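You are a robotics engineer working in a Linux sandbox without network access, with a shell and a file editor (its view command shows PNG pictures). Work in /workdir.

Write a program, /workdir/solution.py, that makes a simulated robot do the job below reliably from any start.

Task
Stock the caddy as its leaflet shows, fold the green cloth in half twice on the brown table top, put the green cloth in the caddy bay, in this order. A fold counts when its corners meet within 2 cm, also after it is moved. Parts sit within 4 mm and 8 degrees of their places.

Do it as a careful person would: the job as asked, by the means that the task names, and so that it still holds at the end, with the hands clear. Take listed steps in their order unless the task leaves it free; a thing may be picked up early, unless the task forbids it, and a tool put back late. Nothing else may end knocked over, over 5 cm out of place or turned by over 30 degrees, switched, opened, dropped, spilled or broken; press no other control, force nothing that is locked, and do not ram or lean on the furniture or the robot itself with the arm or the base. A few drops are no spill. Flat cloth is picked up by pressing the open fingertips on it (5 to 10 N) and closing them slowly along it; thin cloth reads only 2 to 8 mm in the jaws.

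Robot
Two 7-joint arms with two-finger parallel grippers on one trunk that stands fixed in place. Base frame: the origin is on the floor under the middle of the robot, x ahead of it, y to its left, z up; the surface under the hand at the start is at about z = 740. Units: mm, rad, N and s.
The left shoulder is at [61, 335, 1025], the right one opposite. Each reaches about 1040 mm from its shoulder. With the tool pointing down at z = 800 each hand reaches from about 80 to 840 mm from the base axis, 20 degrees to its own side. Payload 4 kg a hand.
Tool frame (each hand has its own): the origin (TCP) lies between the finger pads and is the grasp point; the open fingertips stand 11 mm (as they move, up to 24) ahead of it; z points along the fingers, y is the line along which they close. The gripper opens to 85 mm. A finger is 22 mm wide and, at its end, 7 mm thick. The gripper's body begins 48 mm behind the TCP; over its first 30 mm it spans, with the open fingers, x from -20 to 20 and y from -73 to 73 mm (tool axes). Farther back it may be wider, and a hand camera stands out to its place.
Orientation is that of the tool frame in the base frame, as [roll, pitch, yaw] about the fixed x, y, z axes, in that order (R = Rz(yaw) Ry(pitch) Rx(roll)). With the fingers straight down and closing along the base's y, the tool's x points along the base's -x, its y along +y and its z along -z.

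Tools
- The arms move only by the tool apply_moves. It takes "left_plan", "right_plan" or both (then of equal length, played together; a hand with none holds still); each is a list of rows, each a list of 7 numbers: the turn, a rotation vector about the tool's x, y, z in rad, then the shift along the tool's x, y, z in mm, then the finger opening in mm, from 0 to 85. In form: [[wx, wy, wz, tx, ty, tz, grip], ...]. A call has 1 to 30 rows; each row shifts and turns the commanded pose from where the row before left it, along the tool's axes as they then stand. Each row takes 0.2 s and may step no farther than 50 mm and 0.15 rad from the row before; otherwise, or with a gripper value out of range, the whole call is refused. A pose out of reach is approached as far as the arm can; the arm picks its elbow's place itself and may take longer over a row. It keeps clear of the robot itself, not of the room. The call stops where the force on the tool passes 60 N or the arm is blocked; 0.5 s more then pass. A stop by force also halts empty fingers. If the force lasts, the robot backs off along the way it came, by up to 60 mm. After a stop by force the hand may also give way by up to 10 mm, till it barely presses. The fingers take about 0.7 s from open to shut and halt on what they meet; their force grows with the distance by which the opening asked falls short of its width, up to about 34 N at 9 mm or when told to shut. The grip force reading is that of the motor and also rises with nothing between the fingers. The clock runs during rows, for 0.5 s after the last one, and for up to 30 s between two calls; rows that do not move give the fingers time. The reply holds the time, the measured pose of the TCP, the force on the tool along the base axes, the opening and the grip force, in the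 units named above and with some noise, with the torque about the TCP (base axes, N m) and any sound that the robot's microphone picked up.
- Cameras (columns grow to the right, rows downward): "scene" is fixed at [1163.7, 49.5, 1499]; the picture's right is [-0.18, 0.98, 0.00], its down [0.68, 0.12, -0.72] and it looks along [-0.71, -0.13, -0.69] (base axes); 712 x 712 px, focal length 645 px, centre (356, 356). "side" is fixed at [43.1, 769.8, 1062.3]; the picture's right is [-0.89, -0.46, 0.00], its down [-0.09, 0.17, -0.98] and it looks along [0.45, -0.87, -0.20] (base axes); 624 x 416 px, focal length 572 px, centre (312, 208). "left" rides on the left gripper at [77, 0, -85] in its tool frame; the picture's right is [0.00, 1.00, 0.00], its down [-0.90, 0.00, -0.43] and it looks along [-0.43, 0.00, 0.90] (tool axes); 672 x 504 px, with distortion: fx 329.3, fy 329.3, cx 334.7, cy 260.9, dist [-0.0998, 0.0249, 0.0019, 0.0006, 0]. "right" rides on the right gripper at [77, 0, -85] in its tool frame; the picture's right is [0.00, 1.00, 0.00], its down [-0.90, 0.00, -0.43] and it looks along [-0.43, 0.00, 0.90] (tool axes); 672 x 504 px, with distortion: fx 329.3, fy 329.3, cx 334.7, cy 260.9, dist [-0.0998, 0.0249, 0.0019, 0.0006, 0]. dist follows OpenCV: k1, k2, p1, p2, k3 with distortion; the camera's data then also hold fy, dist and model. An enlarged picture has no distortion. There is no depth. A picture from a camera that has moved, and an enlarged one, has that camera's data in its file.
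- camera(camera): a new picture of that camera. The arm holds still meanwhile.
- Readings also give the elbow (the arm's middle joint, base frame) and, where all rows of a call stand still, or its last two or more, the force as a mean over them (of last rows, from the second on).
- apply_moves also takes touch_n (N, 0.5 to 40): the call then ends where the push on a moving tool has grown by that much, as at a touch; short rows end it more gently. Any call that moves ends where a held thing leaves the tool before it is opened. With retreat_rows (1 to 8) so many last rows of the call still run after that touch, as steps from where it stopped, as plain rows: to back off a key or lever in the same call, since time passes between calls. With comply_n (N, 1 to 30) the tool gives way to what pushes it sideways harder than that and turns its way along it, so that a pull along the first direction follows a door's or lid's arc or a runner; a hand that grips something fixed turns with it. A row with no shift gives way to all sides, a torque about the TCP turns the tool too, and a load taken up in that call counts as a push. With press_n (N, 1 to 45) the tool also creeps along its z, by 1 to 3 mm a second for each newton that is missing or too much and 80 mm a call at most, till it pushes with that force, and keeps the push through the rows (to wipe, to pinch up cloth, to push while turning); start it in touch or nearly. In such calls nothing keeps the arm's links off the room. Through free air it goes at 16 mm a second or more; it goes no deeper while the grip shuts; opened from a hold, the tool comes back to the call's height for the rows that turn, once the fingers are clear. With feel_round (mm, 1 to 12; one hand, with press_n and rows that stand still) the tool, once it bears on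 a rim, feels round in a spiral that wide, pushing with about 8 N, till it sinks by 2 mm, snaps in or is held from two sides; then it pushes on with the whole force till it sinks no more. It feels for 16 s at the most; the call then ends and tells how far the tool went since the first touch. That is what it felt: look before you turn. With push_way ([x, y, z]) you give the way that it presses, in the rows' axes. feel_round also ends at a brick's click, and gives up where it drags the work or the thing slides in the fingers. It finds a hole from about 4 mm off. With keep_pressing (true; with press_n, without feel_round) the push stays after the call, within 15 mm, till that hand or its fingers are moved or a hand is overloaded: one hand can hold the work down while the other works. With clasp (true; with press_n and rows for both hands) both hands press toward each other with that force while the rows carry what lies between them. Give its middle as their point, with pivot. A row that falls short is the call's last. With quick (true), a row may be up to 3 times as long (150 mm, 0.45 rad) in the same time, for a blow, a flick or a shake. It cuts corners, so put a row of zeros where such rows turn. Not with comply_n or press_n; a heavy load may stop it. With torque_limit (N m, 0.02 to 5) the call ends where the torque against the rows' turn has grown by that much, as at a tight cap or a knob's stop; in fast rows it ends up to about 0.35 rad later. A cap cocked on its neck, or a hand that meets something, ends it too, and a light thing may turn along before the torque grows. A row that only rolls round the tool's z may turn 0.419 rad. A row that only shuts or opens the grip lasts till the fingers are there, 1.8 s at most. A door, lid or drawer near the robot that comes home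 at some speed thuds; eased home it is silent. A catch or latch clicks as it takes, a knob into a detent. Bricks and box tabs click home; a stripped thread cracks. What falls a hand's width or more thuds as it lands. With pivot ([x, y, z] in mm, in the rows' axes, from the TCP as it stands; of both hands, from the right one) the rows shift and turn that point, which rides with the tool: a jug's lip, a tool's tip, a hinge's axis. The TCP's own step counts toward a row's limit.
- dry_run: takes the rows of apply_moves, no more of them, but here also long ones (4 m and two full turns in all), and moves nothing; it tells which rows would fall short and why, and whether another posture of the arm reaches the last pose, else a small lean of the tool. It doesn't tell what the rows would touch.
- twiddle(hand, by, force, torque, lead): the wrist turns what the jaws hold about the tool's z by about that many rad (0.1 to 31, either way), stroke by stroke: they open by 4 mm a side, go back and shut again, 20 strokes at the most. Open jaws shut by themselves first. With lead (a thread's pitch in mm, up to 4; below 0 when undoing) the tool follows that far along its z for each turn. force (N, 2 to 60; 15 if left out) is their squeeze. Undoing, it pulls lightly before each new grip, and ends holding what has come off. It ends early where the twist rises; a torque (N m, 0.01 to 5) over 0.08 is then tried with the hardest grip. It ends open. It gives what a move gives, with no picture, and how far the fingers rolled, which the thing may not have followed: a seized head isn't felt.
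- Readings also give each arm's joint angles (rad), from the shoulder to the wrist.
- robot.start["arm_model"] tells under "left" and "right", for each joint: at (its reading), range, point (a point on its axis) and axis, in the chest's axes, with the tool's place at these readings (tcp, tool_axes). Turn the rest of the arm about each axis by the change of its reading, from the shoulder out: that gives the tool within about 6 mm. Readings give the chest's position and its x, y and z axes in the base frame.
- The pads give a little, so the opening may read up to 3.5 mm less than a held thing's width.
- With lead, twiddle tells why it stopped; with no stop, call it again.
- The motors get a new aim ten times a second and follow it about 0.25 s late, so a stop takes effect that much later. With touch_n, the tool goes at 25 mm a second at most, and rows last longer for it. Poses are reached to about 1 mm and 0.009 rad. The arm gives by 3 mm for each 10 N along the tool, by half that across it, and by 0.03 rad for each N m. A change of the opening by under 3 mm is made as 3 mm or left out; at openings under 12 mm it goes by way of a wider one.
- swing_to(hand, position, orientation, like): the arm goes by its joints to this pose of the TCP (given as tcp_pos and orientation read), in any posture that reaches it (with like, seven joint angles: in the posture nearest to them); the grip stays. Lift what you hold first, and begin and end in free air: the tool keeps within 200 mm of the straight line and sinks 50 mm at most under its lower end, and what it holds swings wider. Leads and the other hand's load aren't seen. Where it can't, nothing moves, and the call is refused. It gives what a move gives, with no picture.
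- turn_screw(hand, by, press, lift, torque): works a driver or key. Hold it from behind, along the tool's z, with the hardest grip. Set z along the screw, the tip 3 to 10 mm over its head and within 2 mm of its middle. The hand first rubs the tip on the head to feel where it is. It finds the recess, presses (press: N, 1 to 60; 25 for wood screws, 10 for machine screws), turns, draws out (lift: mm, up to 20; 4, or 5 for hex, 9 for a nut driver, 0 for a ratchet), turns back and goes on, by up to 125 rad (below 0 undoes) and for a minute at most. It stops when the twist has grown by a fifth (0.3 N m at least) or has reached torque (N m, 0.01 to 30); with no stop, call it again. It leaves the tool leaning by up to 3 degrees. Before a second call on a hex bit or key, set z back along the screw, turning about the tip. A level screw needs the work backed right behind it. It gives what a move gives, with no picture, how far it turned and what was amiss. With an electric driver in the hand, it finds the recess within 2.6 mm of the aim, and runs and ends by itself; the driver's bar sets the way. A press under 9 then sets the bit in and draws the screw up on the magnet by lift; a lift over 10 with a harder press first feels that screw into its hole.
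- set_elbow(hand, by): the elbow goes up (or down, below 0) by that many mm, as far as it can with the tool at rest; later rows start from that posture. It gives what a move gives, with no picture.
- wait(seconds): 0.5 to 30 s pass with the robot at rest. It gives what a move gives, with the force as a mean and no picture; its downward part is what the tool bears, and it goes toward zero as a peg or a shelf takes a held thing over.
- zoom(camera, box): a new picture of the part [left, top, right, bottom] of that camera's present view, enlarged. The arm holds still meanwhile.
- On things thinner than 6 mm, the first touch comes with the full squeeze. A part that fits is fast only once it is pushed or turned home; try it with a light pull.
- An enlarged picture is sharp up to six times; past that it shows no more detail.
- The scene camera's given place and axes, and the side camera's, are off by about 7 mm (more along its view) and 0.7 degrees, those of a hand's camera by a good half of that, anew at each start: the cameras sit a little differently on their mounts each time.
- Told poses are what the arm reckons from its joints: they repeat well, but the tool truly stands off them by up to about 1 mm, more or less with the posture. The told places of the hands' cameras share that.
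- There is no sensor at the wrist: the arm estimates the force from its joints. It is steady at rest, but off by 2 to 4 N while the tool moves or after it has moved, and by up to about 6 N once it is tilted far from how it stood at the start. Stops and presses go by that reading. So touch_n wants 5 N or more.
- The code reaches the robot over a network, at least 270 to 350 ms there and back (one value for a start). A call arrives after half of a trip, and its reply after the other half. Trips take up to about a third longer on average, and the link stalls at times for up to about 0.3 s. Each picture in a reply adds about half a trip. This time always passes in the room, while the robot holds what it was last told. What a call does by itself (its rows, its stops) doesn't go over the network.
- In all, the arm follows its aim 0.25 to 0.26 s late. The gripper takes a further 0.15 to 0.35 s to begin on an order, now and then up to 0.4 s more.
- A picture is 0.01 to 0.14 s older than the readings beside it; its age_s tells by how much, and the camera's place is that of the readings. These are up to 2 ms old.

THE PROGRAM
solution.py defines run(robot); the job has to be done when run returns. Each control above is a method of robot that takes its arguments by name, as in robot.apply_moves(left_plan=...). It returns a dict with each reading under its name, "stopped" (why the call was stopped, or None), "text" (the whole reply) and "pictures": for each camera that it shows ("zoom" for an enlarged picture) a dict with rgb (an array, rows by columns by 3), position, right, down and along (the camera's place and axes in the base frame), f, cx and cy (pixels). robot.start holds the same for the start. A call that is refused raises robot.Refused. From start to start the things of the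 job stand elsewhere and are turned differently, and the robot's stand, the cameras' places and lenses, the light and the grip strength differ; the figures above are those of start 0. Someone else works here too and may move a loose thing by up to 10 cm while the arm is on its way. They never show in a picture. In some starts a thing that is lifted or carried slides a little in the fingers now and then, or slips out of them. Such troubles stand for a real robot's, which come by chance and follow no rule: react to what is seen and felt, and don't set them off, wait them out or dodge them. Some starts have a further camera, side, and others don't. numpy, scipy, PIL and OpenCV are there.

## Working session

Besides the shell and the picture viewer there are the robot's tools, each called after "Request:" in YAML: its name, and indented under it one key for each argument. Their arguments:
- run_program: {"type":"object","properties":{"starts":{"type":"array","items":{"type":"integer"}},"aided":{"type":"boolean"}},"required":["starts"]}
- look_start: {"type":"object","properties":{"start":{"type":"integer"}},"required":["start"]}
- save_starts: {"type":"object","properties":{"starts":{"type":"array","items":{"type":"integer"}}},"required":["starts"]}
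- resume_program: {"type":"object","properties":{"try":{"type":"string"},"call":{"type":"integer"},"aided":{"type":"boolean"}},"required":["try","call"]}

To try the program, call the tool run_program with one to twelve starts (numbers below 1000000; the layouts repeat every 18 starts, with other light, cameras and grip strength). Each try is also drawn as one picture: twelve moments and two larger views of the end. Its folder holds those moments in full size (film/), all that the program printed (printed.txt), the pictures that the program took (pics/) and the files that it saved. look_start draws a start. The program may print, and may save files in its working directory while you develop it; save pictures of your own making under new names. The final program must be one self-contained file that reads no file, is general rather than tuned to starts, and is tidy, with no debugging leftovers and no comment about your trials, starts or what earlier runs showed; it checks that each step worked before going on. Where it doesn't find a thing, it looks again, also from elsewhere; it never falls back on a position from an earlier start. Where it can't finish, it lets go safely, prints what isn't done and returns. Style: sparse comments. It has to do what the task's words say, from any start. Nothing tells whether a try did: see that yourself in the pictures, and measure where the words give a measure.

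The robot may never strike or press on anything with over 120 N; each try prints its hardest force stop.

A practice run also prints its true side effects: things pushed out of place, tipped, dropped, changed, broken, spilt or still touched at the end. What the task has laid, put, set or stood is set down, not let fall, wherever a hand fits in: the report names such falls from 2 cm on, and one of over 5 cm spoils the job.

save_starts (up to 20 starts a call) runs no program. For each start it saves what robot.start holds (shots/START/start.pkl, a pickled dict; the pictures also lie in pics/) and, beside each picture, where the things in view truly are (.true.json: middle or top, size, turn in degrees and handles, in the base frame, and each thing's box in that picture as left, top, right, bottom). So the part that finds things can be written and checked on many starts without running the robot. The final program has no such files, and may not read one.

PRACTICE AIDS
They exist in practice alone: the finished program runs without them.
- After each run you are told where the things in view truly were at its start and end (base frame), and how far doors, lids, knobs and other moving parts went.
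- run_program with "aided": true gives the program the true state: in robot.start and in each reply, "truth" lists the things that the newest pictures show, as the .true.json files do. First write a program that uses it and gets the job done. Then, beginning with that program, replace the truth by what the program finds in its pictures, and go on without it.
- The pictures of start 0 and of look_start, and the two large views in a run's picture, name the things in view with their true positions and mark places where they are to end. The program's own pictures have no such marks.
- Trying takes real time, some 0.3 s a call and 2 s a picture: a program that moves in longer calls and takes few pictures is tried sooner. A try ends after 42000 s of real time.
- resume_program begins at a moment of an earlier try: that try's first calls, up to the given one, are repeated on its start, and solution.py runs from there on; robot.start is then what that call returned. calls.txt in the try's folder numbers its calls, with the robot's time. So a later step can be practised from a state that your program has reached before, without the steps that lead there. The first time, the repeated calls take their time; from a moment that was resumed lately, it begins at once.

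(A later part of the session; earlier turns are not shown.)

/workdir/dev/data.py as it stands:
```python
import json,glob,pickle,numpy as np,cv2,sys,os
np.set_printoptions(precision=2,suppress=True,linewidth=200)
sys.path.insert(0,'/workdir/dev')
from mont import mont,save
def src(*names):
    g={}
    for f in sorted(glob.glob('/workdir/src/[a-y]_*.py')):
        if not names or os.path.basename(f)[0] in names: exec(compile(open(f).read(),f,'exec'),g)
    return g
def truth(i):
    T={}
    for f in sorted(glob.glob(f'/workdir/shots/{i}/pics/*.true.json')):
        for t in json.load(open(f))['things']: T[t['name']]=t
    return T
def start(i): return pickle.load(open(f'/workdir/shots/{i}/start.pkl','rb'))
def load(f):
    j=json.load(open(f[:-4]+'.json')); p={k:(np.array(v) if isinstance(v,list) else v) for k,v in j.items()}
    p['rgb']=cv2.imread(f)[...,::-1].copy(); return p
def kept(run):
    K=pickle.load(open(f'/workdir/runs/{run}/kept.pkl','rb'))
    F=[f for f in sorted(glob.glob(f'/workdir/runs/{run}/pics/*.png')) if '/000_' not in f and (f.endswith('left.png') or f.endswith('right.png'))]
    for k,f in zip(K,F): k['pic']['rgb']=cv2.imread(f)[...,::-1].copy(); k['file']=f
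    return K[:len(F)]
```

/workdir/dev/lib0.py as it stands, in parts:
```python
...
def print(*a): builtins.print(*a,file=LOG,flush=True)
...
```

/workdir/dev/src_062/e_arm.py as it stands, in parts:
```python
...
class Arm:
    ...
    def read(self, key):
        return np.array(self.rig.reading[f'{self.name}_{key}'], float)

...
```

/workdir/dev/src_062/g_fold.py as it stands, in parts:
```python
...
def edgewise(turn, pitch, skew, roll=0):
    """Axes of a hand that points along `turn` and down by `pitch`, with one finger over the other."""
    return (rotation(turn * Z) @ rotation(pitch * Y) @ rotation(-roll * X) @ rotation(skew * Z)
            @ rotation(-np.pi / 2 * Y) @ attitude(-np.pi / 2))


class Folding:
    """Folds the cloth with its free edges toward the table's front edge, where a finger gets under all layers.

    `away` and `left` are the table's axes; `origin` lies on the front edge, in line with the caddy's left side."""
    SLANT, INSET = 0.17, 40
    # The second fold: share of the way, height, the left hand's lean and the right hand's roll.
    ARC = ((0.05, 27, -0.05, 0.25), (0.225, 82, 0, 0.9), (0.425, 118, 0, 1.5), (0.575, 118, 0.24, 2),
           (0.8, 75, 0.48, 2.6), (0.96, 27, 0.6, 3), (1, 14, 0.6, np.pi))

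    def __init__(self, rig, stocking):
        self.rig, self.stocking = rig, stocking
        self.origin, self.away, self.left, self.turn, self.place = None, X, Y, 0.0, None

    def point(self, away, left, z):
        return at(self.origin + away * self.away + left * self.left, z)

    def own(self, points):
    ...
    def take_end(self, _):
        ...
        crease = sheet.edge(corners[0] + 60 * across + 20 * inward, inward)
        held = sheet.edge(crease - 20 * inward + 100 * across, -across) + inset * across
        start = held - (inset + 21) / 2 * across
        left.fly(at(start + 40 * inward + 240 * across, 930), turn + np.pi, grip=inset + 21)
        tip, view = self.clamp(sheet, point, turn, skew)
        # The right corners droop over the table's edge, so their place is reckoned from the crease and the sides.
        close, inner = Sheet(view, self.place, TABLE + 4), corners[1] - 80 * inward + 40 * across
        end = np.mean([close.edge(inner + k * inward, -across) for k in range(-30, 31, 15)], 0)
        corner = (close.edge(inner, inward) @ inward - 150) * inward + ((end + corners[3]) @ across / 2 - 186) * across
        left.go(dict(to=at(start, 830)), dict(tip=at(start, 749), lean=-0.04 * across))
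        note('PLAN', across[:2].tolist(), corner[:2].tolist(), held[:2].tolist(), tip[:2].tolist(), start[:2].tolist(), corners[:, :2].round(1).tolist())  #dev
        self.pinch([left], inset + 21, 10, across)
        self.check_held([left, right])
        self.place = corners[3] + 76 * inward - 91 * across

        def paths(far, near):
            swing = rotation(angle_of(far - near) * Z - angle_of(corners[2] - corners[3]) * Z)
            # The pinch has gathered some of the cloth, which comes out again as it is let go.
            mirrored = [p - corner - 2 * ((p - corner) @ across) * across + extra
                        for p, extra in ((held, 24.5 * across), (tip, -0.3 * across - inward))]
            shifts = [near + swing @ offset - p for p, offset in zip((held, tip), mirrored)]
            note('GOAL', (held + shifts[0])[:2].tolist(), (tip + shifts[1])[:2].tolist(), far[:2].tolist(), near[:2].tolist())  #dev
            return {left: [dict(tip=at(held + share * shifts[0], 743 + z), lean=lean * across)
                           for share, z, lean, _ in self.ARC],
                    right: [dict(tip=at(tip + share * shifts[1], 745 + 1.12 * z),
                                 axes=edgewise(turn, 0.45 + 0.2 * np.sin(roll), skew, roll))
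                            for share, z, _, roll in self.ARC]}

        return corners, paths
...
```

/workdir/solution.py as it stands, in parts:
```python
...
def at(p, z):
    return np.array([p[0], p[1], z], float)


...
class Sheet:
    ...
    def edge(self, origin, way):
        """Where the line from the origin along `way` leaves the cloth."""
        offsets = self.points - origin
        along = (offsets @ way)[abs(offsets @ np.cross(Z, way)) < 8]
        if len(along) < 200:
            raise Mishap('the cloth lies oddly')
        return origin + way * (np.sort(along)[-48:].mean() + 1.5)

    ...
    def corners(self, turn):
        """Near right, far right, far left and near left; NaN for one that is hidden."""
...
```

```bash
cd /workdir && cat dev/x28.py; cat dev/final.sh; ls src; wc -l src/* solution.py
```

```text
import glob
s=''.join(open(f).read() for f in sorted(glob.glob('src/[a-y]_*.py')))+open('dev/shim.py').read()
def rep(a,b):
    global s
    assert s.count(a)==1,a; s=s.replace(a,b)
rep("for share, z, lean, _ in self.ARC],","for (share, _, lean, _), z in zip(self.ARC, variant(self.rig)[0])],")
rep("745 + 1.12 * z","745 + z")
rep("for share, z, _, roll in self.ARC]}","for (share, _, _, roll), z in zip(self.ARC, variant(self.rig)[1])]}")
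rep("""        rig.go({arm: path[4:] for arm, path in paths(*side).items()}, step=20)
""","""        rig.go({arm: path[4:] for arm, path in paths(*side).items()}, step=20)
        inward = heading(turn)
        def dragged():
            d = Sheet(left.look(masked=False), side.mean(0), TABLE + 4, 125).corners(self.turn)[2] - side[0]
            return d @ across + 3, d @ inward + 3
        a, b = dragged(); gaps(rig, 'end1'); note('DRAG', round(a, 1), round(b, 1), left.width)
        if 2.5 < a < 18:
            rig.go({arm: path[-1:] for arm, path in paths(side[0] + a * across + b * inward, side[1] + b * inward).items()}, step=5)
            a, b = dragged(); note('DRAG2', round(a, 1), round(b, 1))
""")
rep("        self.measure(4)\n","        _, C = self.measure(4)\n        left.look_at(C[2], self.turn + np.pi, 220)\n")
s+='''
LOW = [1.12 * z for z in (27, 82, 118, 118, 75, 27, 14)]
VARS = [((27, 92, 140, 152, 92, 27, 14), LOW),
        ((27, 92, 140, 152, 92, 27, 14), (30, 98, 145, 152, 92, 30, 15.7)),
        ((27, 95, 150, 168, 110, 32, 14), (30, 98, 145, 152, 95, 32, 15.7))]
def variant(rig):
    c = {t['name']: t for t in rig.robot.start['truth']}.get('blue caddy', TRUTH(rig)['blue caddy'])['centre']
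    k = min(CAD, key=lambda k: dist(CAD[k], c))
    v = 0 if k in (1, 12, 8, 11) else 1 if k in (4, 14, 13, 16) else 2
    note('VAR', k, v)
    return VARS[v]
'''
compile(s,'s','exec'); open('solution.py','w').write(s)
#!/bin/bash
cd /workdir; OUT=${1:-solution.py}
cat src/[a-y]_*.py | grep -v '#dev$' | sed 's/except Mishap as mishap:/except Mishap:/' | python3 -c "
import re,sys
s=re.sub(r'\n{4,}','\n\n\n',sys.stdin.read()); s=re.sub(r'\n+(# -{20,})',r'\n\n\n\1',s); compile(s,'s','exec'); sys.stdout.write(s.rstrip()+'\n')" > $OUT; wc -l $OUT
a_head.py
b_view.py
c_caddy.py
d_parts.py
d_sheet.py
e_arm.py
f_stock.py
g_fold.py
h_main.py
    62 src/a_head.py
   132 src/b_view.py
   109 src/c_caddy.py
   200 src/d_parts.py
   128 src/d_sheet.py
   207 src/e_arm.py
   415 src/f_stock.py
   342 src/g_fold.py
    22 src/h_main.py
  1569 solution.py
  3186 total
```

```bash
cd /workdir && ls -d tries/* runs/* 2>/dev/null | tail -5; ls; cat dev/t123.py; sed -n 1,60p dev/shim.py
```

```text
runs/063_start546
runs/063_start548
runs/063_start551
runs/063_start563
runs/063_start589
__pycache__
dev
pics
runs
shots
solution.py
src
start0
import sys,glob,re,ast,numpy as np
np.set_printoptions(precision=1,suppress=True,linewidth=220)
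R=[]
for r in sorted(sum((glob.glob(f'runs/{a}_*') for a in sys.argv[1:]),[])):
    try: L=open(r+'/log.txt').read().splitlines()
    except Exception: continue
    P=[l for l in L if l.startswith('PLAN')]
    if not P or not any(l.startswith('fold2') for l in L): continue
    v=ast.literal_eval('['+P[-1][5:].replace('] [','], [')+']'); across=np.array(v[0]); inward=np.array([across[1],-across[0]])
    tr=lambda t,k=0:np.array(ast.literal_eval(re.match(r'(\w+) (\[\[.*\]\]) \[',[l for l in L if l.startswith(t+' ')][k])[2]),float)
    f=lambda p:np.array([p[:2]@inward,p[:2]@across])
    T=tr('fold2'); F=tr('fold1')
    g=lambda T:max(np.linalg.norm(p-q) for p in T for q in T)
    S=T.copy(); S[:2,:2]+=-3.5*inward+0.5*across
    row=[np.linalg.norm(F[0]-F[1]),np.linalg.norm(F[2]-F[3]),*f(T[:2].mean(0)-T[2:].mean(0)),g(T),g(S)]
    R.append(row); print(r[5:8],r[-3:],'%2d'%(int(r[-3:])%18),' '.join('%5.1f'%x for x in row))
R=np.array(R); print('mean      ',' '.join('%5.1f'%x for x in R.mean(0))); print('sd        ',' '.join('%5.1f'%x for x in R.std(0)))
# ---- dev shim
import builtins, time, pickle
np.set_printoptions(precision=1, suppress=True, linewidth=200)
LOG = open('log.txt', 'w'); T0 = time.time(); KEPT = []; _TR = {}
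def note(*a): builtins.print(*a, file=LOG, flush=True)
def TRUTH(rig):
    for t in rig.reading.get('truth') or []: _TR[t['name']] = t
    return _TR
def keep(arm, picture):
    KEPT.append(dict(hand=arm.name, pic={k: v for k, v in picture.items() if k != 'rgb'}, mount=arm.mount.copy(), width=arm.width,
                     pos=arm.position, axes=arm.axes, time=arm.rig.reading['time_s'], truth={k: v for k, v in TRUTH(arm.rig).items() if 'mailer' not in k}))
    pickle.dump(KEPT, open('kept.pkl', 'wb'))
def told(rig, part, foot, tag):
    t = TRUTH(rig).get(part.name)
    if t: note('  ', tag, part.name[:6], 'pic', len(KEPT) - 1, 'err', None if foot is None else foot + part.axis * part.height / 2 - t['centre'], 'tilt', t.get('tilt'), 't', rig.reading['time_s'])
LAY={0: [440, 133, 1047], 1: [513, 178, 1006], 2: [452, 84, 1089], 3: [518, 167, 1016], 4: [451, 91, 1085], 5: [507, 197, 997], 6: [376, 18, 991], 7: [498, 218, 982], 8: [450, 91, 1073], 9: [456, 56, 983], 10: [453, 77, 1071], 11: [376, -6, 1084], 12: [534, 100, 1018], 13: [375, 29, 1032], 14: [512, 181, 1012], 15: [432, 159, 1090], 16: [453, 82, 1039], 17: [376, 10, 1022]}
def layout(robot):
    p=np.array(robot.start['left_tcp_pos']); return min(LAY,key=lambda k:np.linalg.norm(p-LAY[k]))
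def true_corners(rig): return np.array(TRUTH(rig)['green cloth']['own_corners'])
def gaps(rig, tag):
    if 'green cloth' not in TRUTH(rig): return note(tag, 't', rig.reading['time_s'])
    C = true_corners(rig); t = TRUTH(rig)['green cloth']
    note(tag, C.astype(int).tolist(), np.array([np.linalg.norm(C[i]-C[j]) for i, j in [(0,1),(3,2),(0,3),(1,2),(0,2),(1,3)]]).round().astype(int), t['top_z'], t['lies_open'], 't', rig.reading['time_s'], 'wall', round(time.time()-T0))
def peek(rig, P, half=170, cam='scene'):
    pic = rig.robot.start['pictures'].get(cam)
    if pic is None: return
    v = View(pic); u = v.project(P); k = half * v.focal[0] / v.local(P)[2]; H, W = pic['rgb'].shape[:2]
    box = [int(max(0, u[0]-k)), int(max(0, u[1]-k)), int(min(W, u[0]+k)), int(min(H, u[1]+k))]
    if box[2] - box[0] > 20 and box[3] - box[1] > 20: rig.robot.zoom(camera=cam, box=box)
CAD = {0:(570,-308),1:(617,-214),2:(559,-338),3:(586,-272),4:(513,-364),5:(610,-221),6:(521,-358),7:(538,-224),8:(556,-333),9:(604,-321),10:(553,-318),11:(550,-361),12:(587,-319),13:(600,-366),14:(668,-265),15:(571,-253),16:(568,-298),17:(545,-367)}
def layout(rig): return min(CAD, key=lambda k: dist(CAD[k], TRUTH(rig)['blue caddy']['centre']))
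def AIDED(rig): return 'green cloth' in TRUTH(rig)
def nadir(arm, p, yaw, tag):
    if not np.isfinite(p).all(): return
    arm.fly(arm.pulled_in(at(p, TABLE + 135) + 77 * heading(yaw)), yaw); arm.look(); note(tag, len(KEPT) - 1, p.round(1).tolist())
def flap(rig, tag):
    if AIDED(rig):
        arm = rig.right; note('FLAP', tag, ((true_corners(rig) - arm.position) @ arm.axes - 24 * Z).round().astype(int).tolist())
```

```bash
cd /workdir && cat > dev/t130.py <<'EOF'
import sys,glob,re,ast,numpy as np
np.set_printoptions(precision=1,suppress=True,linewidth=220)
R=[]
for r in sorted(sum((glob.glob(f'runs/{a}_*') for a in sys.argv[1:]),[])):
    try: L=open(r+'/log.txt').read().splitlines()
    except Exception: continue
    P=[l for l in L if l.startswith('PLAN')]
    if not P or not any(l.startswith('fold2 [[') for l in L): continue
    v=ast.literal_eval('['+P[-1][5:].replace('] [','], [')+']'); across=np.array(v[0]); inward=np.array([across[1],-across[0]])
    if len(v)<6: continue
    corner=np.array(v[1]); C=np.array(v[5])
    tr=lambda t,k=0:np.array(ast.literal_eval(re.match(r'(\w+) (\[\[.*\]\]) \[',[l for l in L if l.startswith(t+' ')][k])[2]),float)
    f=lambda p:np.array([p[:2]@inward,p[:2]@across])
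    T=tr('fold2')
    g=lambda T:max(np.linalg.norm(p-q) for p in T for q in T)
    try: E=tr('end1'); e=[*f(E[:2].mean(0)-E[2:].mean(0)),g(E)]
    except Exception: e=[np.nan]*3
    var=[l for l in L if l.startswith('VAR')]
    row=[(corner-C[3])@inward,(corner-C[1])@inward+150,(corner-C[0])@inward,(C[2]-C[3])@inward,*e,*f(T[:2].mean(0)-T[2:].mean(0)),g(T)]
    R.append(row); print(r[5:8],r[-3:],'%2d'%(int(r[-3:])%18),var[0][-1] if var else '-',' '.join('%6.1f'%x for x in row))
R=np.array(R); print('mean        ',' '.join('%6.1f'%x for x in np.nanmean(R,0))); print('sd          ',' '.join('%6.1f'%x for x in np.nanstd(R,0)))
EOF
python3 dev/t130.py 057 058 059 060 061 063 2>&1 | tail -80
```

```text
057 522  0 -    2.0    1.7   -0.5  150.3    nan    nan    nan   -4.6    0.3   10.2
057 523  1 -    1.9    1.6    1.7  150.3    nan    nan    nan   -3.3    2.1    7.0
057 524  2 -    2.3    2.0   -3.9  150.3    nan    nan    nan   -5.3   -1.9   10.6
057 526  4 -    1.6    0.4   -1.7  151.2    nan    nan    nan   -8.4   -4.4   13.9
057 527  5 -    0.9    0.0   -0.8  150.9    nan    nan    nan   -7.8   -1.7   11.4
057 528  6 -    2.5    1.4    3.3  151.1    nan    nan    nan   -2.0    5.8   12.0
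057 529  7 -    3.3    2.9    3.1  150.4    nan    nan    nan   -6.1    3.6   11.7
057 530  8 -    3.2    2.8    0.7  150.5    nan    nan    nan   -6.5   -0.6   11.0
057 533 11 -    3.5    3.1    1.4  150.4    nan    nan    nan   -5.9   -1.4   10.0
059 552 12 -    1.8    1.1    1.9  150.7    nan    nan    nan   -9.9    1.9   12.4
059 553 13 -    2.2    1.7   -2.6  150.5    nan    nan    nan   -9.4   -1.6   14.0
059 554 14 -    1.8    1.5   -0.1  150.3    nan    nan    nan  -14.0   -4.6   18.2
059 556 16 -    1.7    1.9   -2.5  149.8    nan    nan    nan   -9.2    0.4   13.0
059 557 17 -    3.6    3.5   -5.2  150.1    nan    nan    nan   -6.5    2.4   10.9
059 558  0 -    0.9    0.4   -1.2  150.5    nan    nan    nan   -9.8    4.0   14.2
059 559  1 -    1.1    1.0    1.4  150.1    nan    nan    nan  -12.8    1.1   15.3
059 562  4 -    0.8   -0.4   -0.3  151.1    nan    nan    nan   -7.9   -4.7   14.3
059 563  5 -    1.4    1.2   -2.5  150.3    nan    nan    nan  -10.8    1.3   15.3
059 572 14 -    0.7    0.2   -3.4  150.5    nan    nan    nan   -8.8    1.1   12.3
059 577  1 -    1.2   -0.2   -1.4  151.4    nan    nan    nan  -13.1   -0.5   15.1
059 595  1 -    1.6    1.3   -0.8  150.3    nan    nan    nan  -10.3   -5.2   14.0
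063 487  1 0    2.9    2.7   -1.4  150.2    2.7   -9.7   35.1   -7.3   -4.8   12.4
063 490  4 1    1.1    1.3    2.2  149.9   -2.4   -3.9   29.1  -10.5   -0.7   14.0
063 495  9 2    3.4    2.5   -1.6  151.0   -3.2   -5.1   32.6  -13.6   -0.3   18.1
063 498 12 0    3.3    3.8   -0.2  149.4   -2.6   -8.1   29.3  -12.8    0.8   15.5
063 502 16 1   -0.7   -0.8    0.7  150.0   -1.6   -2.8   30.0   -9.4    1.6   12.8
063 504  0 2    1.7    1.1    0.1  150.6   -0.1   -2.5   29.7   -8.1   -0.3   12.0
063 536 14 1    2.9    1.9    0.1  151.0   -1.4   -6.8   29.1   -9.8    0.9   12.2
063 546  6 2    0.4    0.1   -1.5  150.4   -5.0   -7.3   31.7  -14.6   -0.7   17.1
063 548  8 0    1.2    0.2   -0.9  151.0   -2.2   -5.4   28.8  -12.2    0.2   15.3
063 551 11 0    2.1    2.0  -12.3  150.1   11.5    4.1   28.7    5.4    4.0   19.1
063 563  5 2    1.5    1.3   -1.0  150.3   -3.7   -5.6   30.2  -13.9   -1.7   18.0
063 589 13 1    2.5    2.6    0.0  149.9    2.1   -6.2   30.1   -9.1   -0.0   13.0
mean            1.9    1.4   -0.9  150.5   -0.5   -5.0   30.4   -8.7   -0.1   13.5
sd              1.0    1.1    2.8    0.4    4.2    3.4    1.8    4.0    2.6    2.7
```

```bash
cd /workdir && for r in runs/063_*; do echo -n "${r: -3} "; grep -E '^(VAR|DRAG)' $r/log.txt | tr '\n' ' '; echo; done; python3 dev/t111.py 063 2>&1 | tail -16
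```

```text
487 VAR 1 0 VAR 1 0 VAR 1 0 VAR 1 0 DRAG 0.9 0.2 11.3 
490 VAR 4 1 VAR 4 1 VAR 4 1 VAR 4 1 DRAG 0.7 0.4 10.5 
495 VAR 9 2 VAR 9 2 VAR 9 2 VAR 9 2 DRAG -0.2 -0.0 10.9 
498 VAR 12 0 VAR 12 0 VAR 12 0 VAR 12 0 DRAG -0.5 -0.8 10.9 
502 VAR 16 1 VAR 16 1 VAR 16 1 VAR 16 1 DRAG 2.7 0.6 9.9 VAR 16 1 VAR 16 1 DRAG2 3.7 1.3 
504 VAR 0 2 VAR 0 2 VAR 0 2 VAR 0 2 DRAG 0.6 0.8 10.9 
536 VAR 14 1 VAR 14 1 VAR 14 1 VAR 14 1 DRAG 3.7 -0.4 11.1 VAR 14 1 VAR 14 1 DRAG2 5.8 -0.9 
546 VAR 6 2 VAR 6 2 VAR 6 2 VAR 6 2 DRAG -0.6 1.0 10.9 
548 VAR 8 0 VAR 8 0 VAR 8 0 VAR 8 0 DRAG 3.2 0.9 10.1 VAR 8 0 VAR 8 0 DRAG2 5.0 0.9 
551 VAR 11 0 VAR 11 0 VAR 11 0 VAR 11 0 DRAG 3.5 -0.9 10.8 VAR 11 0 VAR 11 0 DRAG2 8.2 -3.5 
563 VAR 5 2 VAR 5 2 VAR 5 2 VAR 5 2 DRAG -0.2 0.4 10.4 
589 VAR 13 1 VAR 13 1 VAR 13 1 VAR 13 1 DRAG 4.2 -1.2 9.9 VAR 13 1 VAR 13 1 DRAG2 6.0 -1.7 
063 487  1  23.5  12.4   1.8   4.9  -0.3  11.0   3.9  -1.3  -3.3  11.2   0.9  -1.1
063 490  4  11.8  16.2  -2.5   7.4  -3.8  15.7  -1.1  -0.8  -2.4  11.5   0.3  -5.1
063 495  9  13.8  17.0  -8.6   6.2 -10.0  13.8  -7.1  -1.5  -3.2  10.3  -0.4  -5.0
063 498 12  33.0  16.2 -10.8   2.1 -13.1   9.4  -8.6  -5.1  -4.9  10.6  -0.4  -4.0
063 502 16  12.2  16.8   0.0   8.6  -2.1  16.6   2.1   0.6  -3.1  10.7   1.1  -5.3
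063 504  0   8.8  19.3  -1.7   9.0  -3.3  19.0  -0.2  -1.0  -3.5  13.0  -0.4  -7.1
063 536 14  10.8  17.8  -1.1   9.6  -3.4  17.4   1.2   1.9  -4.0  10.4   0.5  -5.1
063 546  6  12.2  20.8  -7.8   9.8  -7.4  19.5  -8.2   0.1  -0.4  14.6  -1.2  -4.8
063 548  8   7.5  17.1  -6.2   6.4  -9.1  14.4  -3.2  -1.6  -5.6  10.9   0.3  -5.1
063 551 11  22.8  27.9  12.5   9.9  16.2  22.6   8.8  -2.8   7.5  15.4   0.0 -10.0
063 563  5  28.8  17.4   0.6  11.5  -1.4  17.2   2.6   5.8  -3.4   6.4   0.5  -5.1
063 589 13  14.0  14.9  -3.4   5.5  -4.8  14.1  -2.0  -3.0  -3.9  11.0  -1.1  -6.0
           crease own   u     s  | inner     | outer     | c0-c1     | c3-c2
            16.6  17.8  -2.3   7.6  -3.5  15.9  -1.0  -0.7  -2.5  11.3   0.0  -5.3
             7.9   3.6   5.8   2.5   7.0   3.5   5.0   2.6   3.3   2.2   0.7   2.0
```

```bash
cd /workdir && python3 - <<'EOF'
p='src/g_fold.py'; s=open(p).read()
def rep(a,b):
    global s
    assert s.count(a)==1,a; s=s.replace(a,b)
rep("""    # The second fold: share of the way, height, the left hand's lean and the right hand's roll.
    ARC = ((0.05, 27, -0.05, 0.25), (0.225, 82, 0, 0.9), (0.425, 118, 0, 1.5), (0.575, 118, 0.24, 2),
           (0.8, 75, 0.48, 2.6), (0.96, 27, 0.6, 3), (1, 14, 0.6, np.pi))
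""","""    # The second fold: share of the way, the left hand's height and lean, the right hand's height and roll.
    ARC = ((0.05, 770, -0.05, 775, 0.25), (0.225, 835, 0, 843, 0.9), (0.425, 883, 0, 890, 1.5),
           (0.575, 895, 0.24, 897, 2), (0.8, 835, 0.48, 837, 2.6), (0.96, 770, 0.6, 775, 3),
           (1, 757, 0.6, 760.7, np.pi))
""")
rep("""            return {left: [dict(tip=at(held + share * shifts[0], 743 + z), lean=lean * across)
                           for share, z, lean, _ in self.ARC],
                    right: [dict(tip=at(tip + share * shifts[1], 745 + 1.12 * z),
                                 axes=edgewise(turn, 0.45 + 0.2 * np.sin(roll), skew, roll))
                            for share, z, _, roll in self.ARC]}
""","""            return {left: [dict(tip=at(held + share * shifts[0], z), lean=lean * across)
                           for share, z, lean, _, _ in self.ARC],
                    right: [dict(tip=at(tip + share * shifts[1], z),
                                 axes=edgewise(turn, 0.45 + 0.2 * np.sin(roll), skew, roll))
                            for share, _, _, z, roll in self.ARC]}
""")
rep("(held, 24.5 * across), (tip, -0.3 * across - inward)","(held, 23.5 * across), (tip, -1.3 * across - inward)")
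rep("""        corner = (close.edge(inner, inward) @ inward - 150) * inward + ((end + corners[3]) @ across / 2 - 186) * across
""","""        corner = (close.edge(inner, inward) @ inward - 150) * inward + ((end + corners[3]) @ across / 2 - 186) * across
        # A wrinkle along the strip draws them in farther than drooping does.
        drawn_in = (corners[0] - corner) @ inward
        if 8 < drawn_in < 25:
            corner = corner + drawn_in * inward
""")
open(p,'w').write(s)
EOF
dev/final.sh dev/final_064.py && cp dev/final_064.py solution.py && diff dev/final_062.py solution.py; python3 -c "import solution; print('ok')"; awk 'length>120' solution.py | wc -l; cp -r src dev/src_064
```

```text
1574 dev/final_064.py
1249,1251c1249,1252
<     # The second fold: share of the way, height, the left hand's lean and the right hand's roll.
<     ARC = ((0.05, 27, -0.05, 0.25), (0.225, 82, 0, 0.9), (0.425, 118, 0, 1.5), (0.575, 118, 0.24, 2),
<            (0.8, 75, 0.48, 2.6), (0.96, 27, 0.6, 3), (1, 14, 0.6, np.pi))
---
>     # The second fold: share of the way, the left hand's height and lean, the right hand's height and roll.
>     ARC = ((0.05, 770, -0.05, 775, 0.25), (0.225, 835, 0, 843, 0.9), (0.425, 883, 0, 890, 1.5),
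>            (0.575, 895, 0.24, 897, 2), (0.8, 835, 0.48, 837, 2.6), (0.96, 770, 0.6, 775, 3),
>            (1, 757, 0.6, 760.7, np.pi))
1457a1459,1462
>         # A wrinkle along the strip draws them in farther than drooping does.
>         drawn_in = (corners[0] - corner) @ inward
>         if 8 < drawn_in < 25:
>             corner = corner + drawn_in * inward
1467c1472
<                         for p, extra in ((held, 24.5 * across), (tip, -0.3 * across - inward))]
---
>                         for p, extra in ((held, 23.5 * across), (tip, -1.3 * across - inward))]
1469,1471c1474,1476
<             return {left: [dict(tip=at(held + share * shifts[0], 743 + z), lean=lean * across)
<                            for share, z, lean, _ in self.ARC],
<                     right: [dict(tip=at(tip + share * shifts[1], 745 + 1.12 * z),
---
>             return {left: [dict(tip=at(held + share * shifts[0], z), lean=lean * across)
>                            for share, z, lean, _, _ in self.ARC],
>                     right: [dict(tip=at(tip + share * shifts[1], z),
1473c1478
<                             for share, z, _, roll in self.ARC]}
---
>                             for share, _, _, z, roll in self.ARC]}
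ok
0
```

Request:
run_program:
  starts: [576,580,581,570,574,575,565,567,568,569,571,573]

```text
start 576: the program ran to its end; ended at 318 s after 136 calls; force stops 0; side effects: none; picture: runs/064_start576/film.png
truly, at the start (base frame, mm): blue caddy middle [570.0, -308.0, 773.0], turned -90.0 degrees; filler tub middle [717.0, -26.0, 761.0], turned 116.0 degrees; roller sleeve middle [703.0, -115.0, 778.0], turned -26.0 degrees; stain bottle middle [401.0, -156.0, 773.0], turned 150.0 degrees; green cloth middle [547.0, 122.0, 741.0], its own corners [[386.0, -67.0, 741.0], [691.0, -67.0, 741.0], [699.0, 298.0, 741.0], [394.0, 298.0, 741.0]], 100% lying open; brown table top top [680.0, 225.0, 740.0], turned -90.0 degrees; caddy bay top [605.0, -308.0, 746.0], turned -90.0 degrees; white mailer right inner wall middle [490.0, 387.0, 741.0], turned to 0.0 degrees (shut 90.0, open 0.0); white mailer right wall top middle [490.0, 419.0, 741.0], turned to 0.0 degrees (shut 90.0, open 0.0); white mailer right outer wall middle [490.0, 452.0, 741.0], turned to -0.0 degrees (shut 90.0, open 0.0); white mailer right back ear middle [574.0, 460.0, 741.0], turned to 0.0 degrees (shut 90.0, open 0.0); white mailer right front ear middle [405.0, 460.0, 741.0], turned to -0.0 degrees (shut 90.0, open 0.0)
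truly, at the end (base frame, mm): blue caddy middle [570.0, -308.0, 773.0], turned -90.0 degrees; filler tub middle [442.0, -249.0, 767.0], turned -76.0 degrees; roller sleeve middle [443.0, -316.0, 800.0], turned -101.0 degrees; stain bottle middle [444.0, -372.0, 779.0], turned -152.0 degrees; green cloth middle [615.0, -315.0, 754.0], its own corners [[700.0, -229.0, 749.0], [691.0, -236.0, 752.0], [693.0, -236.0, 747.0], [688.0, -236.0, 748.0]], 26% lying open; brown table top top [680.0, 225.0, 740.0], turned -90.0 degrees; caddy bay top [605.0, -308.0, 746.0], turned -90.0 degrees; white mailer right front ear middle [405.0, 460.0, 741.0], turned to -0.0 degrees (shut 90.0, open 0.0); white mailer front wall middle [404.0, 570.0, 741.0], turned to 0.0 degrees (shut 90.0, open 0.0); white mailer right outer wall middle [490.0, 452.0, 741.0], turned to -0.0 degrees (shut 90.0, open 0.0); white mailer right wall top middle [490.0, 419.0, 741.0], turned to 0.0 degrees (shut 90.0, open 0.0); white mailer middle [490.0, 570.0, 741.0], turned -90.0 degrees; white mailer right inner wall middle [490.0, 387.0, 741.0], turned to 0.0 degrees (shut 90.0, open 0.0); white mailer right back ear middle [574.0, 460.0, 741.0], turned to 0.0 degrees (shut 90.0, open 0.0); white mailer left front ear middle [405.0, 680.0, 741.0], turned to -0.0 degrees (shut 90.0, open 0.0); white mailer back wall middle [576.0, 570.0, 741.0], turned to -0.0 degrees (shut 90.0, open 0.0)
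truly, parts that move: white mailer right inner wall turns from 90 (shut) to 0 (open) degrees: 0 at the start, 0 to 0 on the way, 0 at the end; white mailer right wall top turns from 90 (shut) to 0 (open) degrees: 0 at the start, 0 to 0 on the way, 0 at the end; white mailer right outer wall turns from 90 (shut) to 0 (open) degrees: -0 at the start, -0 to -0 on the way, -0 at the end; white mailer right back ear turns from 90 (shut) to 0 (open) degrees: 0 at the start, 0 to 0 on the way, 0 at the end; white mailer right front ear turns from 90 (shut) to 0 (open) degrees: -0 at the start, -0 to -0 on the way, -0 at the end; white mailer front wall turns from 90 (shut) to 0 (open) degrees: 0 at the start, 0 to 0 on the way, 0 at the end; white mailer left front ear turns from 90 (shut) to 0 (open) degrees: -0 at the start, -0 to -0 on the way, -0 at the end; white mailer back wall turns from 90 (shut) to 0 (open) degrees: -0 at the start, -0 to -0 on the way, -0 at the end

start 580: the program ran to its end; ended at 309 s after 133 calls; force stops 0; side effects: none; picture: runs/064_start580/film.png
truly, at the start (base frame, mm): blue caddy middle [513.0, -364.0, 773.0], turned -91.0 degrees; filler tub middle [706.0, -125.0, 761.0], turned 80.0 degrees; roller sleeve middle [653.0, -205.0, 778.0], turned -27.0 degrees; stain bottle middle [496.0, -170.0, 773.0], turned 81.0 degrees; green cloth middle [586.0, 98.0, 741.0], its own corners [[415.0, -83.0, 741.0], [719.0, -98.0, 741.0], [746.0, 266.0, 741.0], [441.0, 281.0, 741.0]], 100% lying open; brown table top top [680.0, 175.0, 740.0], turned -90.0 degrees; caddy bay top [548.0, -364.0, 746.0], turned -91.0 degrees; white mailer right inner wall middle [490.0, 337.0, 741.0], turned to 0.0 degrees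 (shut 90.0, open 0.0); white mailer right wall top middle [490.0, 369.0, 741.0], turned to 0.0 degrees (shut 90.0, open 0.0); white mailer right outer wall middle [490.0, 402.0, 741.0], turned to -0.0 degrees (shut 90.0, open 0.0); white mailer right back ear middle [575.0, 410.0, 741.0], turned to 0.0 degrees (shut 90.0, open 0.0); leaflet middle [877.0, -108.0, 873.0], turned -96.0 degrees; white mailer right front ear middle [405.0, 410.0, 741.0], turned to -0.0 degrees (shut 90.0, open 0.0); white mailer right lid wing middle [661.0, 422.0, 741.0], turned to 0.0 degrees (shut 90.0, open 0.0)
truly, at the end (base frame, mm): blue caddy middle [513.0, -364.0, 773.0], turned -91.0 degrees; filler tub middle [387.0, -301.0, 767.0], turned -111.0 degrees; roller sleeve middle [385.0, -368.0, 800.0], turned -153.0 degrees; stain bottle middle [384.0, -424.0, 779.0], turned 155.0 degrees; green cloth middle [556.0, -371.0, 753.0], its own corners [[644.0, -287.0, 747.0], [634.0, -293.0, 751.0], [635.0, -294.0, 747.0], [629.0, -294.0, 748.0]], 26% lying open; brown table top top [680.0, 175.0, 740.0], turned -90.0 degrees; caddy bay top [548.0, -364.0, 746.0], turned -91.0 degrees; white mailer right front ear middle [405.0, 410.0, 741.0], turned to -0.0 degrees (shut 90.0, open 0.0); white mailer right outer wall middle [490.0, 402.0, 741.0], turned to -0.0 degrees (shut 90.0, open 0.0); white mailer right wall top middle [490.0, 369.0, 741.0], turned to 0.0 degrees (shut 90.0, open 0.0); white mailer right inner wall middle [490.0, 337.0, 741.0], turned to 0.0 degrees (shut 90.0, open 0.0)
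truly, parts that move: white mailer right inner wall turns from 90 (shut) to 0 (open) degrees: 0 at the start, 0 to 0 on the way, 0 at the end; white mailer right wall top turns from 90 (shut) to 0 (open) degrees: 0 at the start, 0 to 0 on the way, 0 at the end; white mailer right outer wall turns from 90 (shut) to 0 (open) degrees: -0 at the start, -0 to -0 on the way, -0 at the end; white mailer right back ear turns from 90 (shut) to 0 (open) degrees: 0 at the start, 0 to 0 on the way, 0 at the end; white mailer right front ear turns from 90 (shut) to 0 (open) degrees: -0 at the start, -0 to -0 on the way, -0 at the end; white mailer right lid wing turns from 90 (shut) to 0 (open) degrees: 0 at the start, 0 to 0 on the way, 0 at the end; white mailer front wall turns from 90 (shut) to 0 (open) degrees: 0 at the start, 0 to 0 on the way, 0 at the end; white mailer back wall turns from 90 (shut) to 0 (open) degrees: -0 at the start, -0 to -0 on the way, -0 at the end

start 581: the program ran to its end; ended at 299 s after 132 calls; force stops 0; side effects: none; picture: runs/064_start581/film.png
truly, at the start (base frame, mm): blue caddy middle [610.0, -221.0, 773.0], turned -94.0 degrees; filler tub middle [632.0, -48.0, 761.0], turned -83.0 degrees; roller sleeve middle [514.0, -35.0, 778.0], turned -174.0 degrees; stain bottle middle [711.0, -20.0, 773.0], turned -94.0 degrees; green cloth middle [573.0, 241.0, 741.0], its own corners [[412.0, 51.0, 741.0], [717.0, 53.0, 741.0], [723.0, 418.0, 741.0], [418.0, 415.0, 741.0]], 100% lying open; brown table top top [730.0, 325.0, 740.0], turned -90.0 degrees; caddy bay top [645.0, -223.0, 746.0], turned -94.0 degrees; white mailer right inner wall middle [540.0, 487.0, 741.0], turned to 0.0 degrees (shut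 90.0, open 0.0); white mailer right wall top middle [540.0, 519.0, 741.0], turned to 0.0 degrees (shut 90.0, open 0.0); white mailer right outer wall middle [540.0, 552.0, 741.0], turned to -0.0 degrees (shut 90.0, open 0.0); white mailer right front ear middle [455.0, 560.0, 741.0], turned to -0.0 degrees (shut 90.0, open 0.0); white mailer right back ear middle [625.0, 560.0, 741.0], turned to 0.0 degrees (shut 90.0, open 0.0)
truly, at the end (base frame, mm): blue caddy middle [610.0, -221.0, 773.0], turned -94.0 degrees; filler tub middle [487.0, -152.0, 767.0], turned -139.0 degrees; roller sleeve middle [481.0, -219.0, 800.0], turned 174.0 degrees; stain bottle middle [479.0, -276.0, 779.0], turned -61.0 degrees; green cloth middle [656.0, -230.0, 754.0], its own corners [[745.0, -153.0, 749.0], [736.0, -158.0, 753.0], [742.0, -160.0, 747.0], [737.0, -159.0, 748.0]], 26% lying open; brown table top top [730.0, 325.0, 740.0], turned -90.0 degrees; caddy bay top [645.0, -223.0, 746.0], turned -94.0 degrees; white mailer right front ear middle [455.0, 560.0, 741.0], turned to -0.0 degrees (shut 90.0, open 0.0); white mailer right inner wall middle [540.0, 487.0, 741.0], turned to 0.0 degrees (shut 90.0, open 0.0); white mailer right wall top middle [540.0, 519.0, 741.0], turned to 0.0 degrees (shut 90.0, open 0.0); white mailer right outer wall middle [540.0, 552.0, 741.0], turned to -0.0 degrees (shut 90.0, open 0.0); white mailer middle [540.0, 670.0, 741.0], turned -90.0 degrees; white mailer right back ear middle [625.0, 560.0, 741.0], turned to 0.0 degrees (shut 90.0, open 0.0); white mailer back wall middle [626.0, 670.0, 741.0], turned to -0.0 degrees (shut 90.0, open 0.0); white mailer right lid wing middle [711.0, 571.0, 741.0], turned to 0.0 degrees (shut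 90.0, open 0.0)
truly, parts that move: white mailer right inner wall turns from 90 (shut) to 0 (open) degrees: 0 at the start, 0 to 0 on the way, 0 at the end; white mailer right wall top turns from 90 (shut) to 0 (open) degrees: 0 at the start, 0 to 0 on the way, 0 at the end; white mailer right outer wall turns from 90 (shut) to 0 (open) degrees: -0 at the start, -0 to -0 on the way, -0 at the end; white mailer right front ear turns from 90 (shut) to 0 (open) degrees: -0 at the start, -0 to -0 on the way, -0 at the end; white mailer right back ear turns from 90 (shut) to 0 (open) degrees: 0 at the start, 0 to 0 on the way, 0 at the end; white mailer front wall turns from 90 (shut) to 0 (open) degrees: 0 at the start, 0 to 0 on the way, 0 at the end; white mailer left front ear turns from 90 (shut) to 0 (open) degrees: -0 at the start, -0 to -0 on the way, -0 at the end; white mailer back wall turns from 90 (shut) to 0 (open) degrees: -0 at the start, -0 to -0 on the way, -0 at the end

start 570: the program ran to its end; ended at 312 s after 143 calls; force stops 0; side effects: none; picture: runs/064_start570/film.png
truly, at the start (base frame, mm): blue caddy middle [587.0, -319.0, 773.0], turned -94.0 degrees; filler tub middle [425.0, -130.0, 761.0], turned 13.0 degrees; roller sleeve middle [685.0, -116.0, 778.0], turned 152.0 degrees; stain bottle middle [605.0, -159.0, 773.0], turned -123.0 degrees; green cloth middle [539.0, 150.0, 741.0], its own corners [[426.0, -71.0, 741.0], [722.0, 0.0, 741.0], [646.0, 356.0, 741.0], [349.0, 286.0, 741.0]], 100% lying open; brown table top top [680.0, 225.0, 740.0], turned -90.0 degrees; caddy bay top [622.0, -321.0, 746.0], turned -94.0 degrees; leaflet middle [903.0, -122.0, 873.0], turned -94.0 degrees; white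 mailer right inner wall middle [490.0, 387.0, 741.0], turned to 0.0 degrees (shut 90.0, open 0.0); white mailer right wall top middle [490.0, 419.0, 741.0], turned to 0.0 degrees (shut 90.0, open 0.0)
truly, at the end (base frame, mm): blue caddy middle [587.0, -319.0, 773.0], turned -94.0 degrees; filler tub middle [463.0, -251.0, 767.0], turned -41.0 degrees; roller sleeve middle [459.0, -317.0, 800.0], turned 133.0 degrees; stain bottle middle [456.0, -372.0, 779.0], turned -51.0 degrees; green cloth middle [635.0, -328.0, 754.0], its own corners [[723.0, -250.0, 750.0], [713.0, -253.0, 752.0], [719.0, -255.0, 747.0], [715.0, -255.0, 749.0]], 26% lying open; brown table top top [680.0, 225.0, 740.0], turned -90.0 degrees; caddy bay top [622.0, -321.0, 746.0], turned -94.0 degrees; white mailer right front ear middle [405.0, 460.0, 741.0], turned to -0.0 degrees (shut 90.0, open 0.0); white mailer front wall middle [404.0, 570.0, 741.0], turned to 0.0 degrees (shut 90.0, open 0.0); white mailer right outer wall middle [490.0, 452.0, 741.0], turned to -0.0 degrees (shut 90.0, open 0.0); white mailer right wall top middle [490.0, 419.0, 741.0], turned to 0.0 degrees (shut 90.0, open 0.0); white mailer middle [490.0, 570.0, 741.0], turned -90.0 degrees; white mailer right inner wall middle [490.0, 387.0, 741.0], turned to 0.0 degrees (shut 90.0, open 0.0); white mailer right back ear middle [574.0, 460.0, 741.0], turned to 0.0 degrees (shut 90.0, open 0.0); white mailer left front ear middle [405.0, 680.0, 741.0], turned to -0.0 degrees (shut 90.0, open 0.0); white mailer back wall middle [576.0, 570.0, 741.0], turned to -0.0 degrees (shut 90.0, open 0.0)
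truly, parts that move: white mailer right inner wall turns from 90 (shut) to 0 (open) degrees: 0 at the start, 0 to 0 on the way, 0 at the end; white mailer right wall top turns from 90 (shut) to 0 (open) degrees: 0 at the start, 0 to 0 on the way, 0 at the end; white mailer right front ear turns from 90 (shut) to 0 (open) degrees: -0 at the start, -0 to -0 on the way, -0 at the end; white mailer front wall turns from 90 (shut) to 0 (open) degrees: 0 at the start, 0 to 0 on the way, 0 at the end; white mailer right outer wall turns from 90 (shut) to 0 (open) degrees: -0 at the start, -0 to -0 on the way, -0 at the end; white mailer right back ear turns from 90 (shut) to 0 (open) degrees: 0 at the start, 0 to 0 on the way, 0 at the end; white mailer left front ear turns from 90 (shut) to 0 (open) degrees: -0 at the start, -0 to -0 on the way, -0 at the end; white mailer back wall turns from 90 (shut) to 0 (open) degrees: -0 at the start, -0 to -0 on the way, -0 at the end

start 574: the program ran to its end; ended at 301 s after 133 calls; force stops 0; side effects: none; picture: runs/064_start574/film.png
truly, at the start (base frame, mm): blue caddy middle [568.0, -298.0, 773.0], turned -94.0 degrees; filler tub middle [510.0, -130.0, 761.0], turned 78.0 degrees; roller sleeve middle [750.0, -70.0, 778.0], turned -169.0 degrees; stain bottle middle [730.0, -134.0, 773.0], turned -177.0 degrees; green cloth middle [586.0, 166.0, 741.0], its own corners [[452.0, -43.0, 741.0], [754.0, -1.0, 741.0], [712.0, 361.0, 741.0], [411.0, 318.0, 741.0]], 100% lying open; brown table top top [730.0, 225.0, 740.0], turned -90.0 degrees; caddy bay top [603.0, -301.0, 746.0], turned -94.0 degrees; white mailer right inner wall middle [540.0, 387.0, 741.0], turned to 0.0 degrees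 (shut 90.0, open 0.0); white mailer right wall top middle [540.0, 419.0, 741.0], turned to 0.0 degrees (shut 90.0, open 0.0)
truly, at the end (base frame, mm): blue caddy middle [568.0, -298.0, 773.0], turned -94.0 degrees; filler tub middle [445.0, -230.0, 767.0], turned 67.0 degrees; roller sleeve middle [441.0, -296.0, 800.0], turned 23.0 degrees; stain bottle middle [437.0, -353.0, 779.0], turned 103.0 degrees; green cloth middle [615.0, -308.0, 752.0], its own corners [[706.0, -229.0, 750.0], [696.0, -234.0, 752.0], [703.0, -239.0, 747.0], [697.0, -239.0, 748.0]], 27% lying open; brown table top top [730.0, 225.0, 740.0], turned -90.0 degrees; caddy bay top [603.0, -301.0, 746.0], turned -94.0 degrees; white mailer right front ear middle [455.0, 460.0, 741.0], turned to -0.0 degrees (shut 90.0, open 0.0); white mailer front wall middle [454.0, 570.0, 741.0], turned to 0.0 degrees (shut 90.0, open 0.0); white mailer right outer wall middle [540.0, 452.0, 741.0], turned to -0.0 degrees (shut 90.0, open 0.0); white mailer right wall top middle [540.0, 419.0, 741.0], turned to 0.0 degrees (shut 90.0, open 0.0); white mailer middle [540.0, 570.0, 741.0], turned -90.0 degrees; white mailer right inner wall middle [540.0, 387.0, 741.0], turned to 0.0 degrees (shut 90.0, open 0.0); white mailer left front ear middle [455.0, 680.0, 741.0], turned to -0.0 degrees (shut 90.0, open 0.0); white mailer right back ear middle [624.0, 460.0, 741.0], turned to 0.0 degrees (shut 90.0, open 0.0); white mailer back wall middle [626.0, 570.0, 741.0], turned to -0.0 degrees (shut 90.0, open 0.0)
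truly, parts that move: white mailer right inner wall turns from 90 (shut) to 0 (open) degrees: 0 at the start, 0 to 0 on the way, 0 at the end; white mailer right wall top turns from 90 (shut) to 0 (open) degrees: 0 at the start, 0 to 0 on the way, 0 at the end; white mailer right front ear turns from 90 (shut) to 0 (open) degrees: -0 at the start, -0 to -0 on the way, -0 at the end; white mailer front wall turns from 90 (shut) to 0 (open) degrees: 0 at the start, 0 to 0 on the way, 0 at the end; white mailer right outer wall turns from 90 (shut) to 0 (open) degrees: -0 at the start, -0 to -0 on the way, -0 at the end; white mailer right back ear turns from 90 (shut) to 0 (open) degrees: 0 at the start, 0 to 0 on the way, 0 at the end; white mailer back wall turns from 90 (shut) to 0 (open) degrees: -0 at the start, -0 to -0 on the way, -0 at the end; white mailer left outer wall turns from 90 (shut) to 0 (open) degrees: -0 at the start, -0 to -0 on the way, -0 at the end

start 575: the program ran to its end; ended at 290 s after 132 calls; force stops 0; side effects: none; picture: runs/064_start575/film.png
truly, at the start (base frame, mm): blue caddy middle [545.0, -368.0, 773.0], turned -89.0 degrees; filler tub middle [631.0, -198.0, 761.0], turned 122.0 degrees; roller sleeve middle [479.0, -163.0, 778.0], turned -133.0 degrees; stain bottle middle [405.0, -229.0, 773.0], turned -40.0 degrees; green cloth middle [557.0, 68.0, 741.0], its own corners [[380.0, -107.0, 741.0], [684.0, -132.0, 741.0], [722.0, 231.0, 741.0], [418.0, 255.0, 741.0]], 100% lying open; brown table top top [680.0, 175.0, 740.0], turned -90.0 degrees; caddy bay top [580.0, -367.0, 746.0], turned -89.0 degrees; white mailer right inner wall middle [490.0, 337.0, 741.0], turned to 0.0 degrees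 (shut 90.0, open 0.0)
truly, at the end (base frame, mm): blue caddy middle [545.0, -368.0, 773.0], turned -89.0 degrees; filler tub middle [417.0, -310.0, 767.0], turned 85.0 degrees; roller sleeve middle [418.0, -376.0, 800.0], turned -163.0 degrees; stain bottle middle [418.0, -432.0, 779.0], turned -25.0 degrees; green cloth middle [590.0, -371.0, 751.0], its own corners [[678.0, -291.0, 750.0], [668.0, -295.0, 752.0], [673.0, -294.0, 747.0], [667.0, -293.0, 748.0]], 27% lying open; brown table top top [680.0, 175.0, 740.0], turned -90.0 degrees; caddy bay top [580.0, -367.0, 746.0], turned -89.0 degrees; white mailer front wall middle [404.0, 520.0, 741.0], turned to 0.0 degrees (shut 90.0, open 0.0); white mailer right front ear middle [405.0, 410.0, 741.0], turned to -0.0 degrees (shut 90.0, open 0.0); white mailer middle [490.0, 520.0, 741.0], turned -90.0 degrees; white mailer right outer wall middle [490.0, 402.0, 741.0], turned to -0.0 degrees (shut 90.0, open 0.0); white mailer left front ear middle [405.0, 630.0, 741.0], turned to -0.0 degrees (shut 90.0, open 0.0); white mailer right wall top middle [490.0, 369.0, 741.0], turned to 0.0 degrees (shut 90.0, open 0.0); white mailer right inner wall middle [490.0, 337.0, 741.0], turned to 0.0 degrees (shut 90.0, open 0.0); white mailer left outer wall middle [490.0, 638.0, 741.0], turned to -0.0 degrees (shut 90.0, open 0.0); white mailer back wall middle [576.0, 520.0, 741.0], turned to -0.0 degrees (shut 90.0, open 0.0)
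truly, parts that move: white mailer right inner wall turns from 90 (shut) to 0 (open) degrees: 0 at the start, 0 to 0 on the way, 0 at the end; white mailer front wall turns from 90 (shut) to 0 (open) degrees: 0 at the start, 0 to 0 on the way, 0 at the end; white mailer right front ear turns from 90 (shut) to 0 (open) degrees: -0 at the start, -0 to -0 on the way, -0 at the end; white mailer right outer wall turns from 90 (shut) to 0 (open) degrees: -0 at the start, -0 to -0 on the way, -0 at the end; white mailer left front ear turns from 90 (shut) to 0 (open) degrees: -0 at the start, -0 to -0 on the way, -0 at the end; white mailer right wall top turns from 90 (shut) to 0 (open) degrees: 0 at the start, 0 to 0 on the way, 0 at the end; white mailer left outer wall turns from 90 (shut) to 0 (open) degrees: -0 at the start, -0 to -0 on the way, -0 at the end; white mailer back wall turns from 90 (shut) to 0 (open) degrees: -0 at the start, -0 to -0 on the way, -0 at the end

start 565: the program ran to its end; ended at 301 s after 134 calls; force stops 0; side effects: none; picture: runs/064_start565/film.png
truly, at the start (base frame, mm): blue caddy middle [538.0, -224.0, 773.0], turned -89.0 degrees; filler tub middle [614.0, -35.0, 761.0], turned -85.0 degrees; roller sleeve middle [734.0, -25.0, 778.0], turned 23.0 degrees; stain bottle middle [514.0, -86.0, 773.0], turned -84.0 degrees; green cloth middle [545.0, 197.0, 741.0], its own corners [[389.0, 3.0, 741.0], [694.0, 12.0, 741.0], [691.0, 377.0, 741.0], [386.0, 368.0, 741.0]], 100% lying open; brown table top top [680.0, 325.0, 740.0], turned -90.0 degrees; caddy bay top [573.0, -223.0, 746.0], turned -89.0 degrees; white mailer right inner wall middle [490.0, 487.0, 741.0], turned to 0.0 degrees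 (shut 90.0, open 0.0); leaflet middle [873.0, 107.0, 873.0], turned -91.0 degrees; white mailer right wall top middle [490.0, 519.0, 741.0], turned to 0.0 degrees (shut 90.0, open 0.0); white mailer right outer wall middle [490.0, 552.0, 741.0], turned to -0.0 degrees (shut 90.0, open 0.0)
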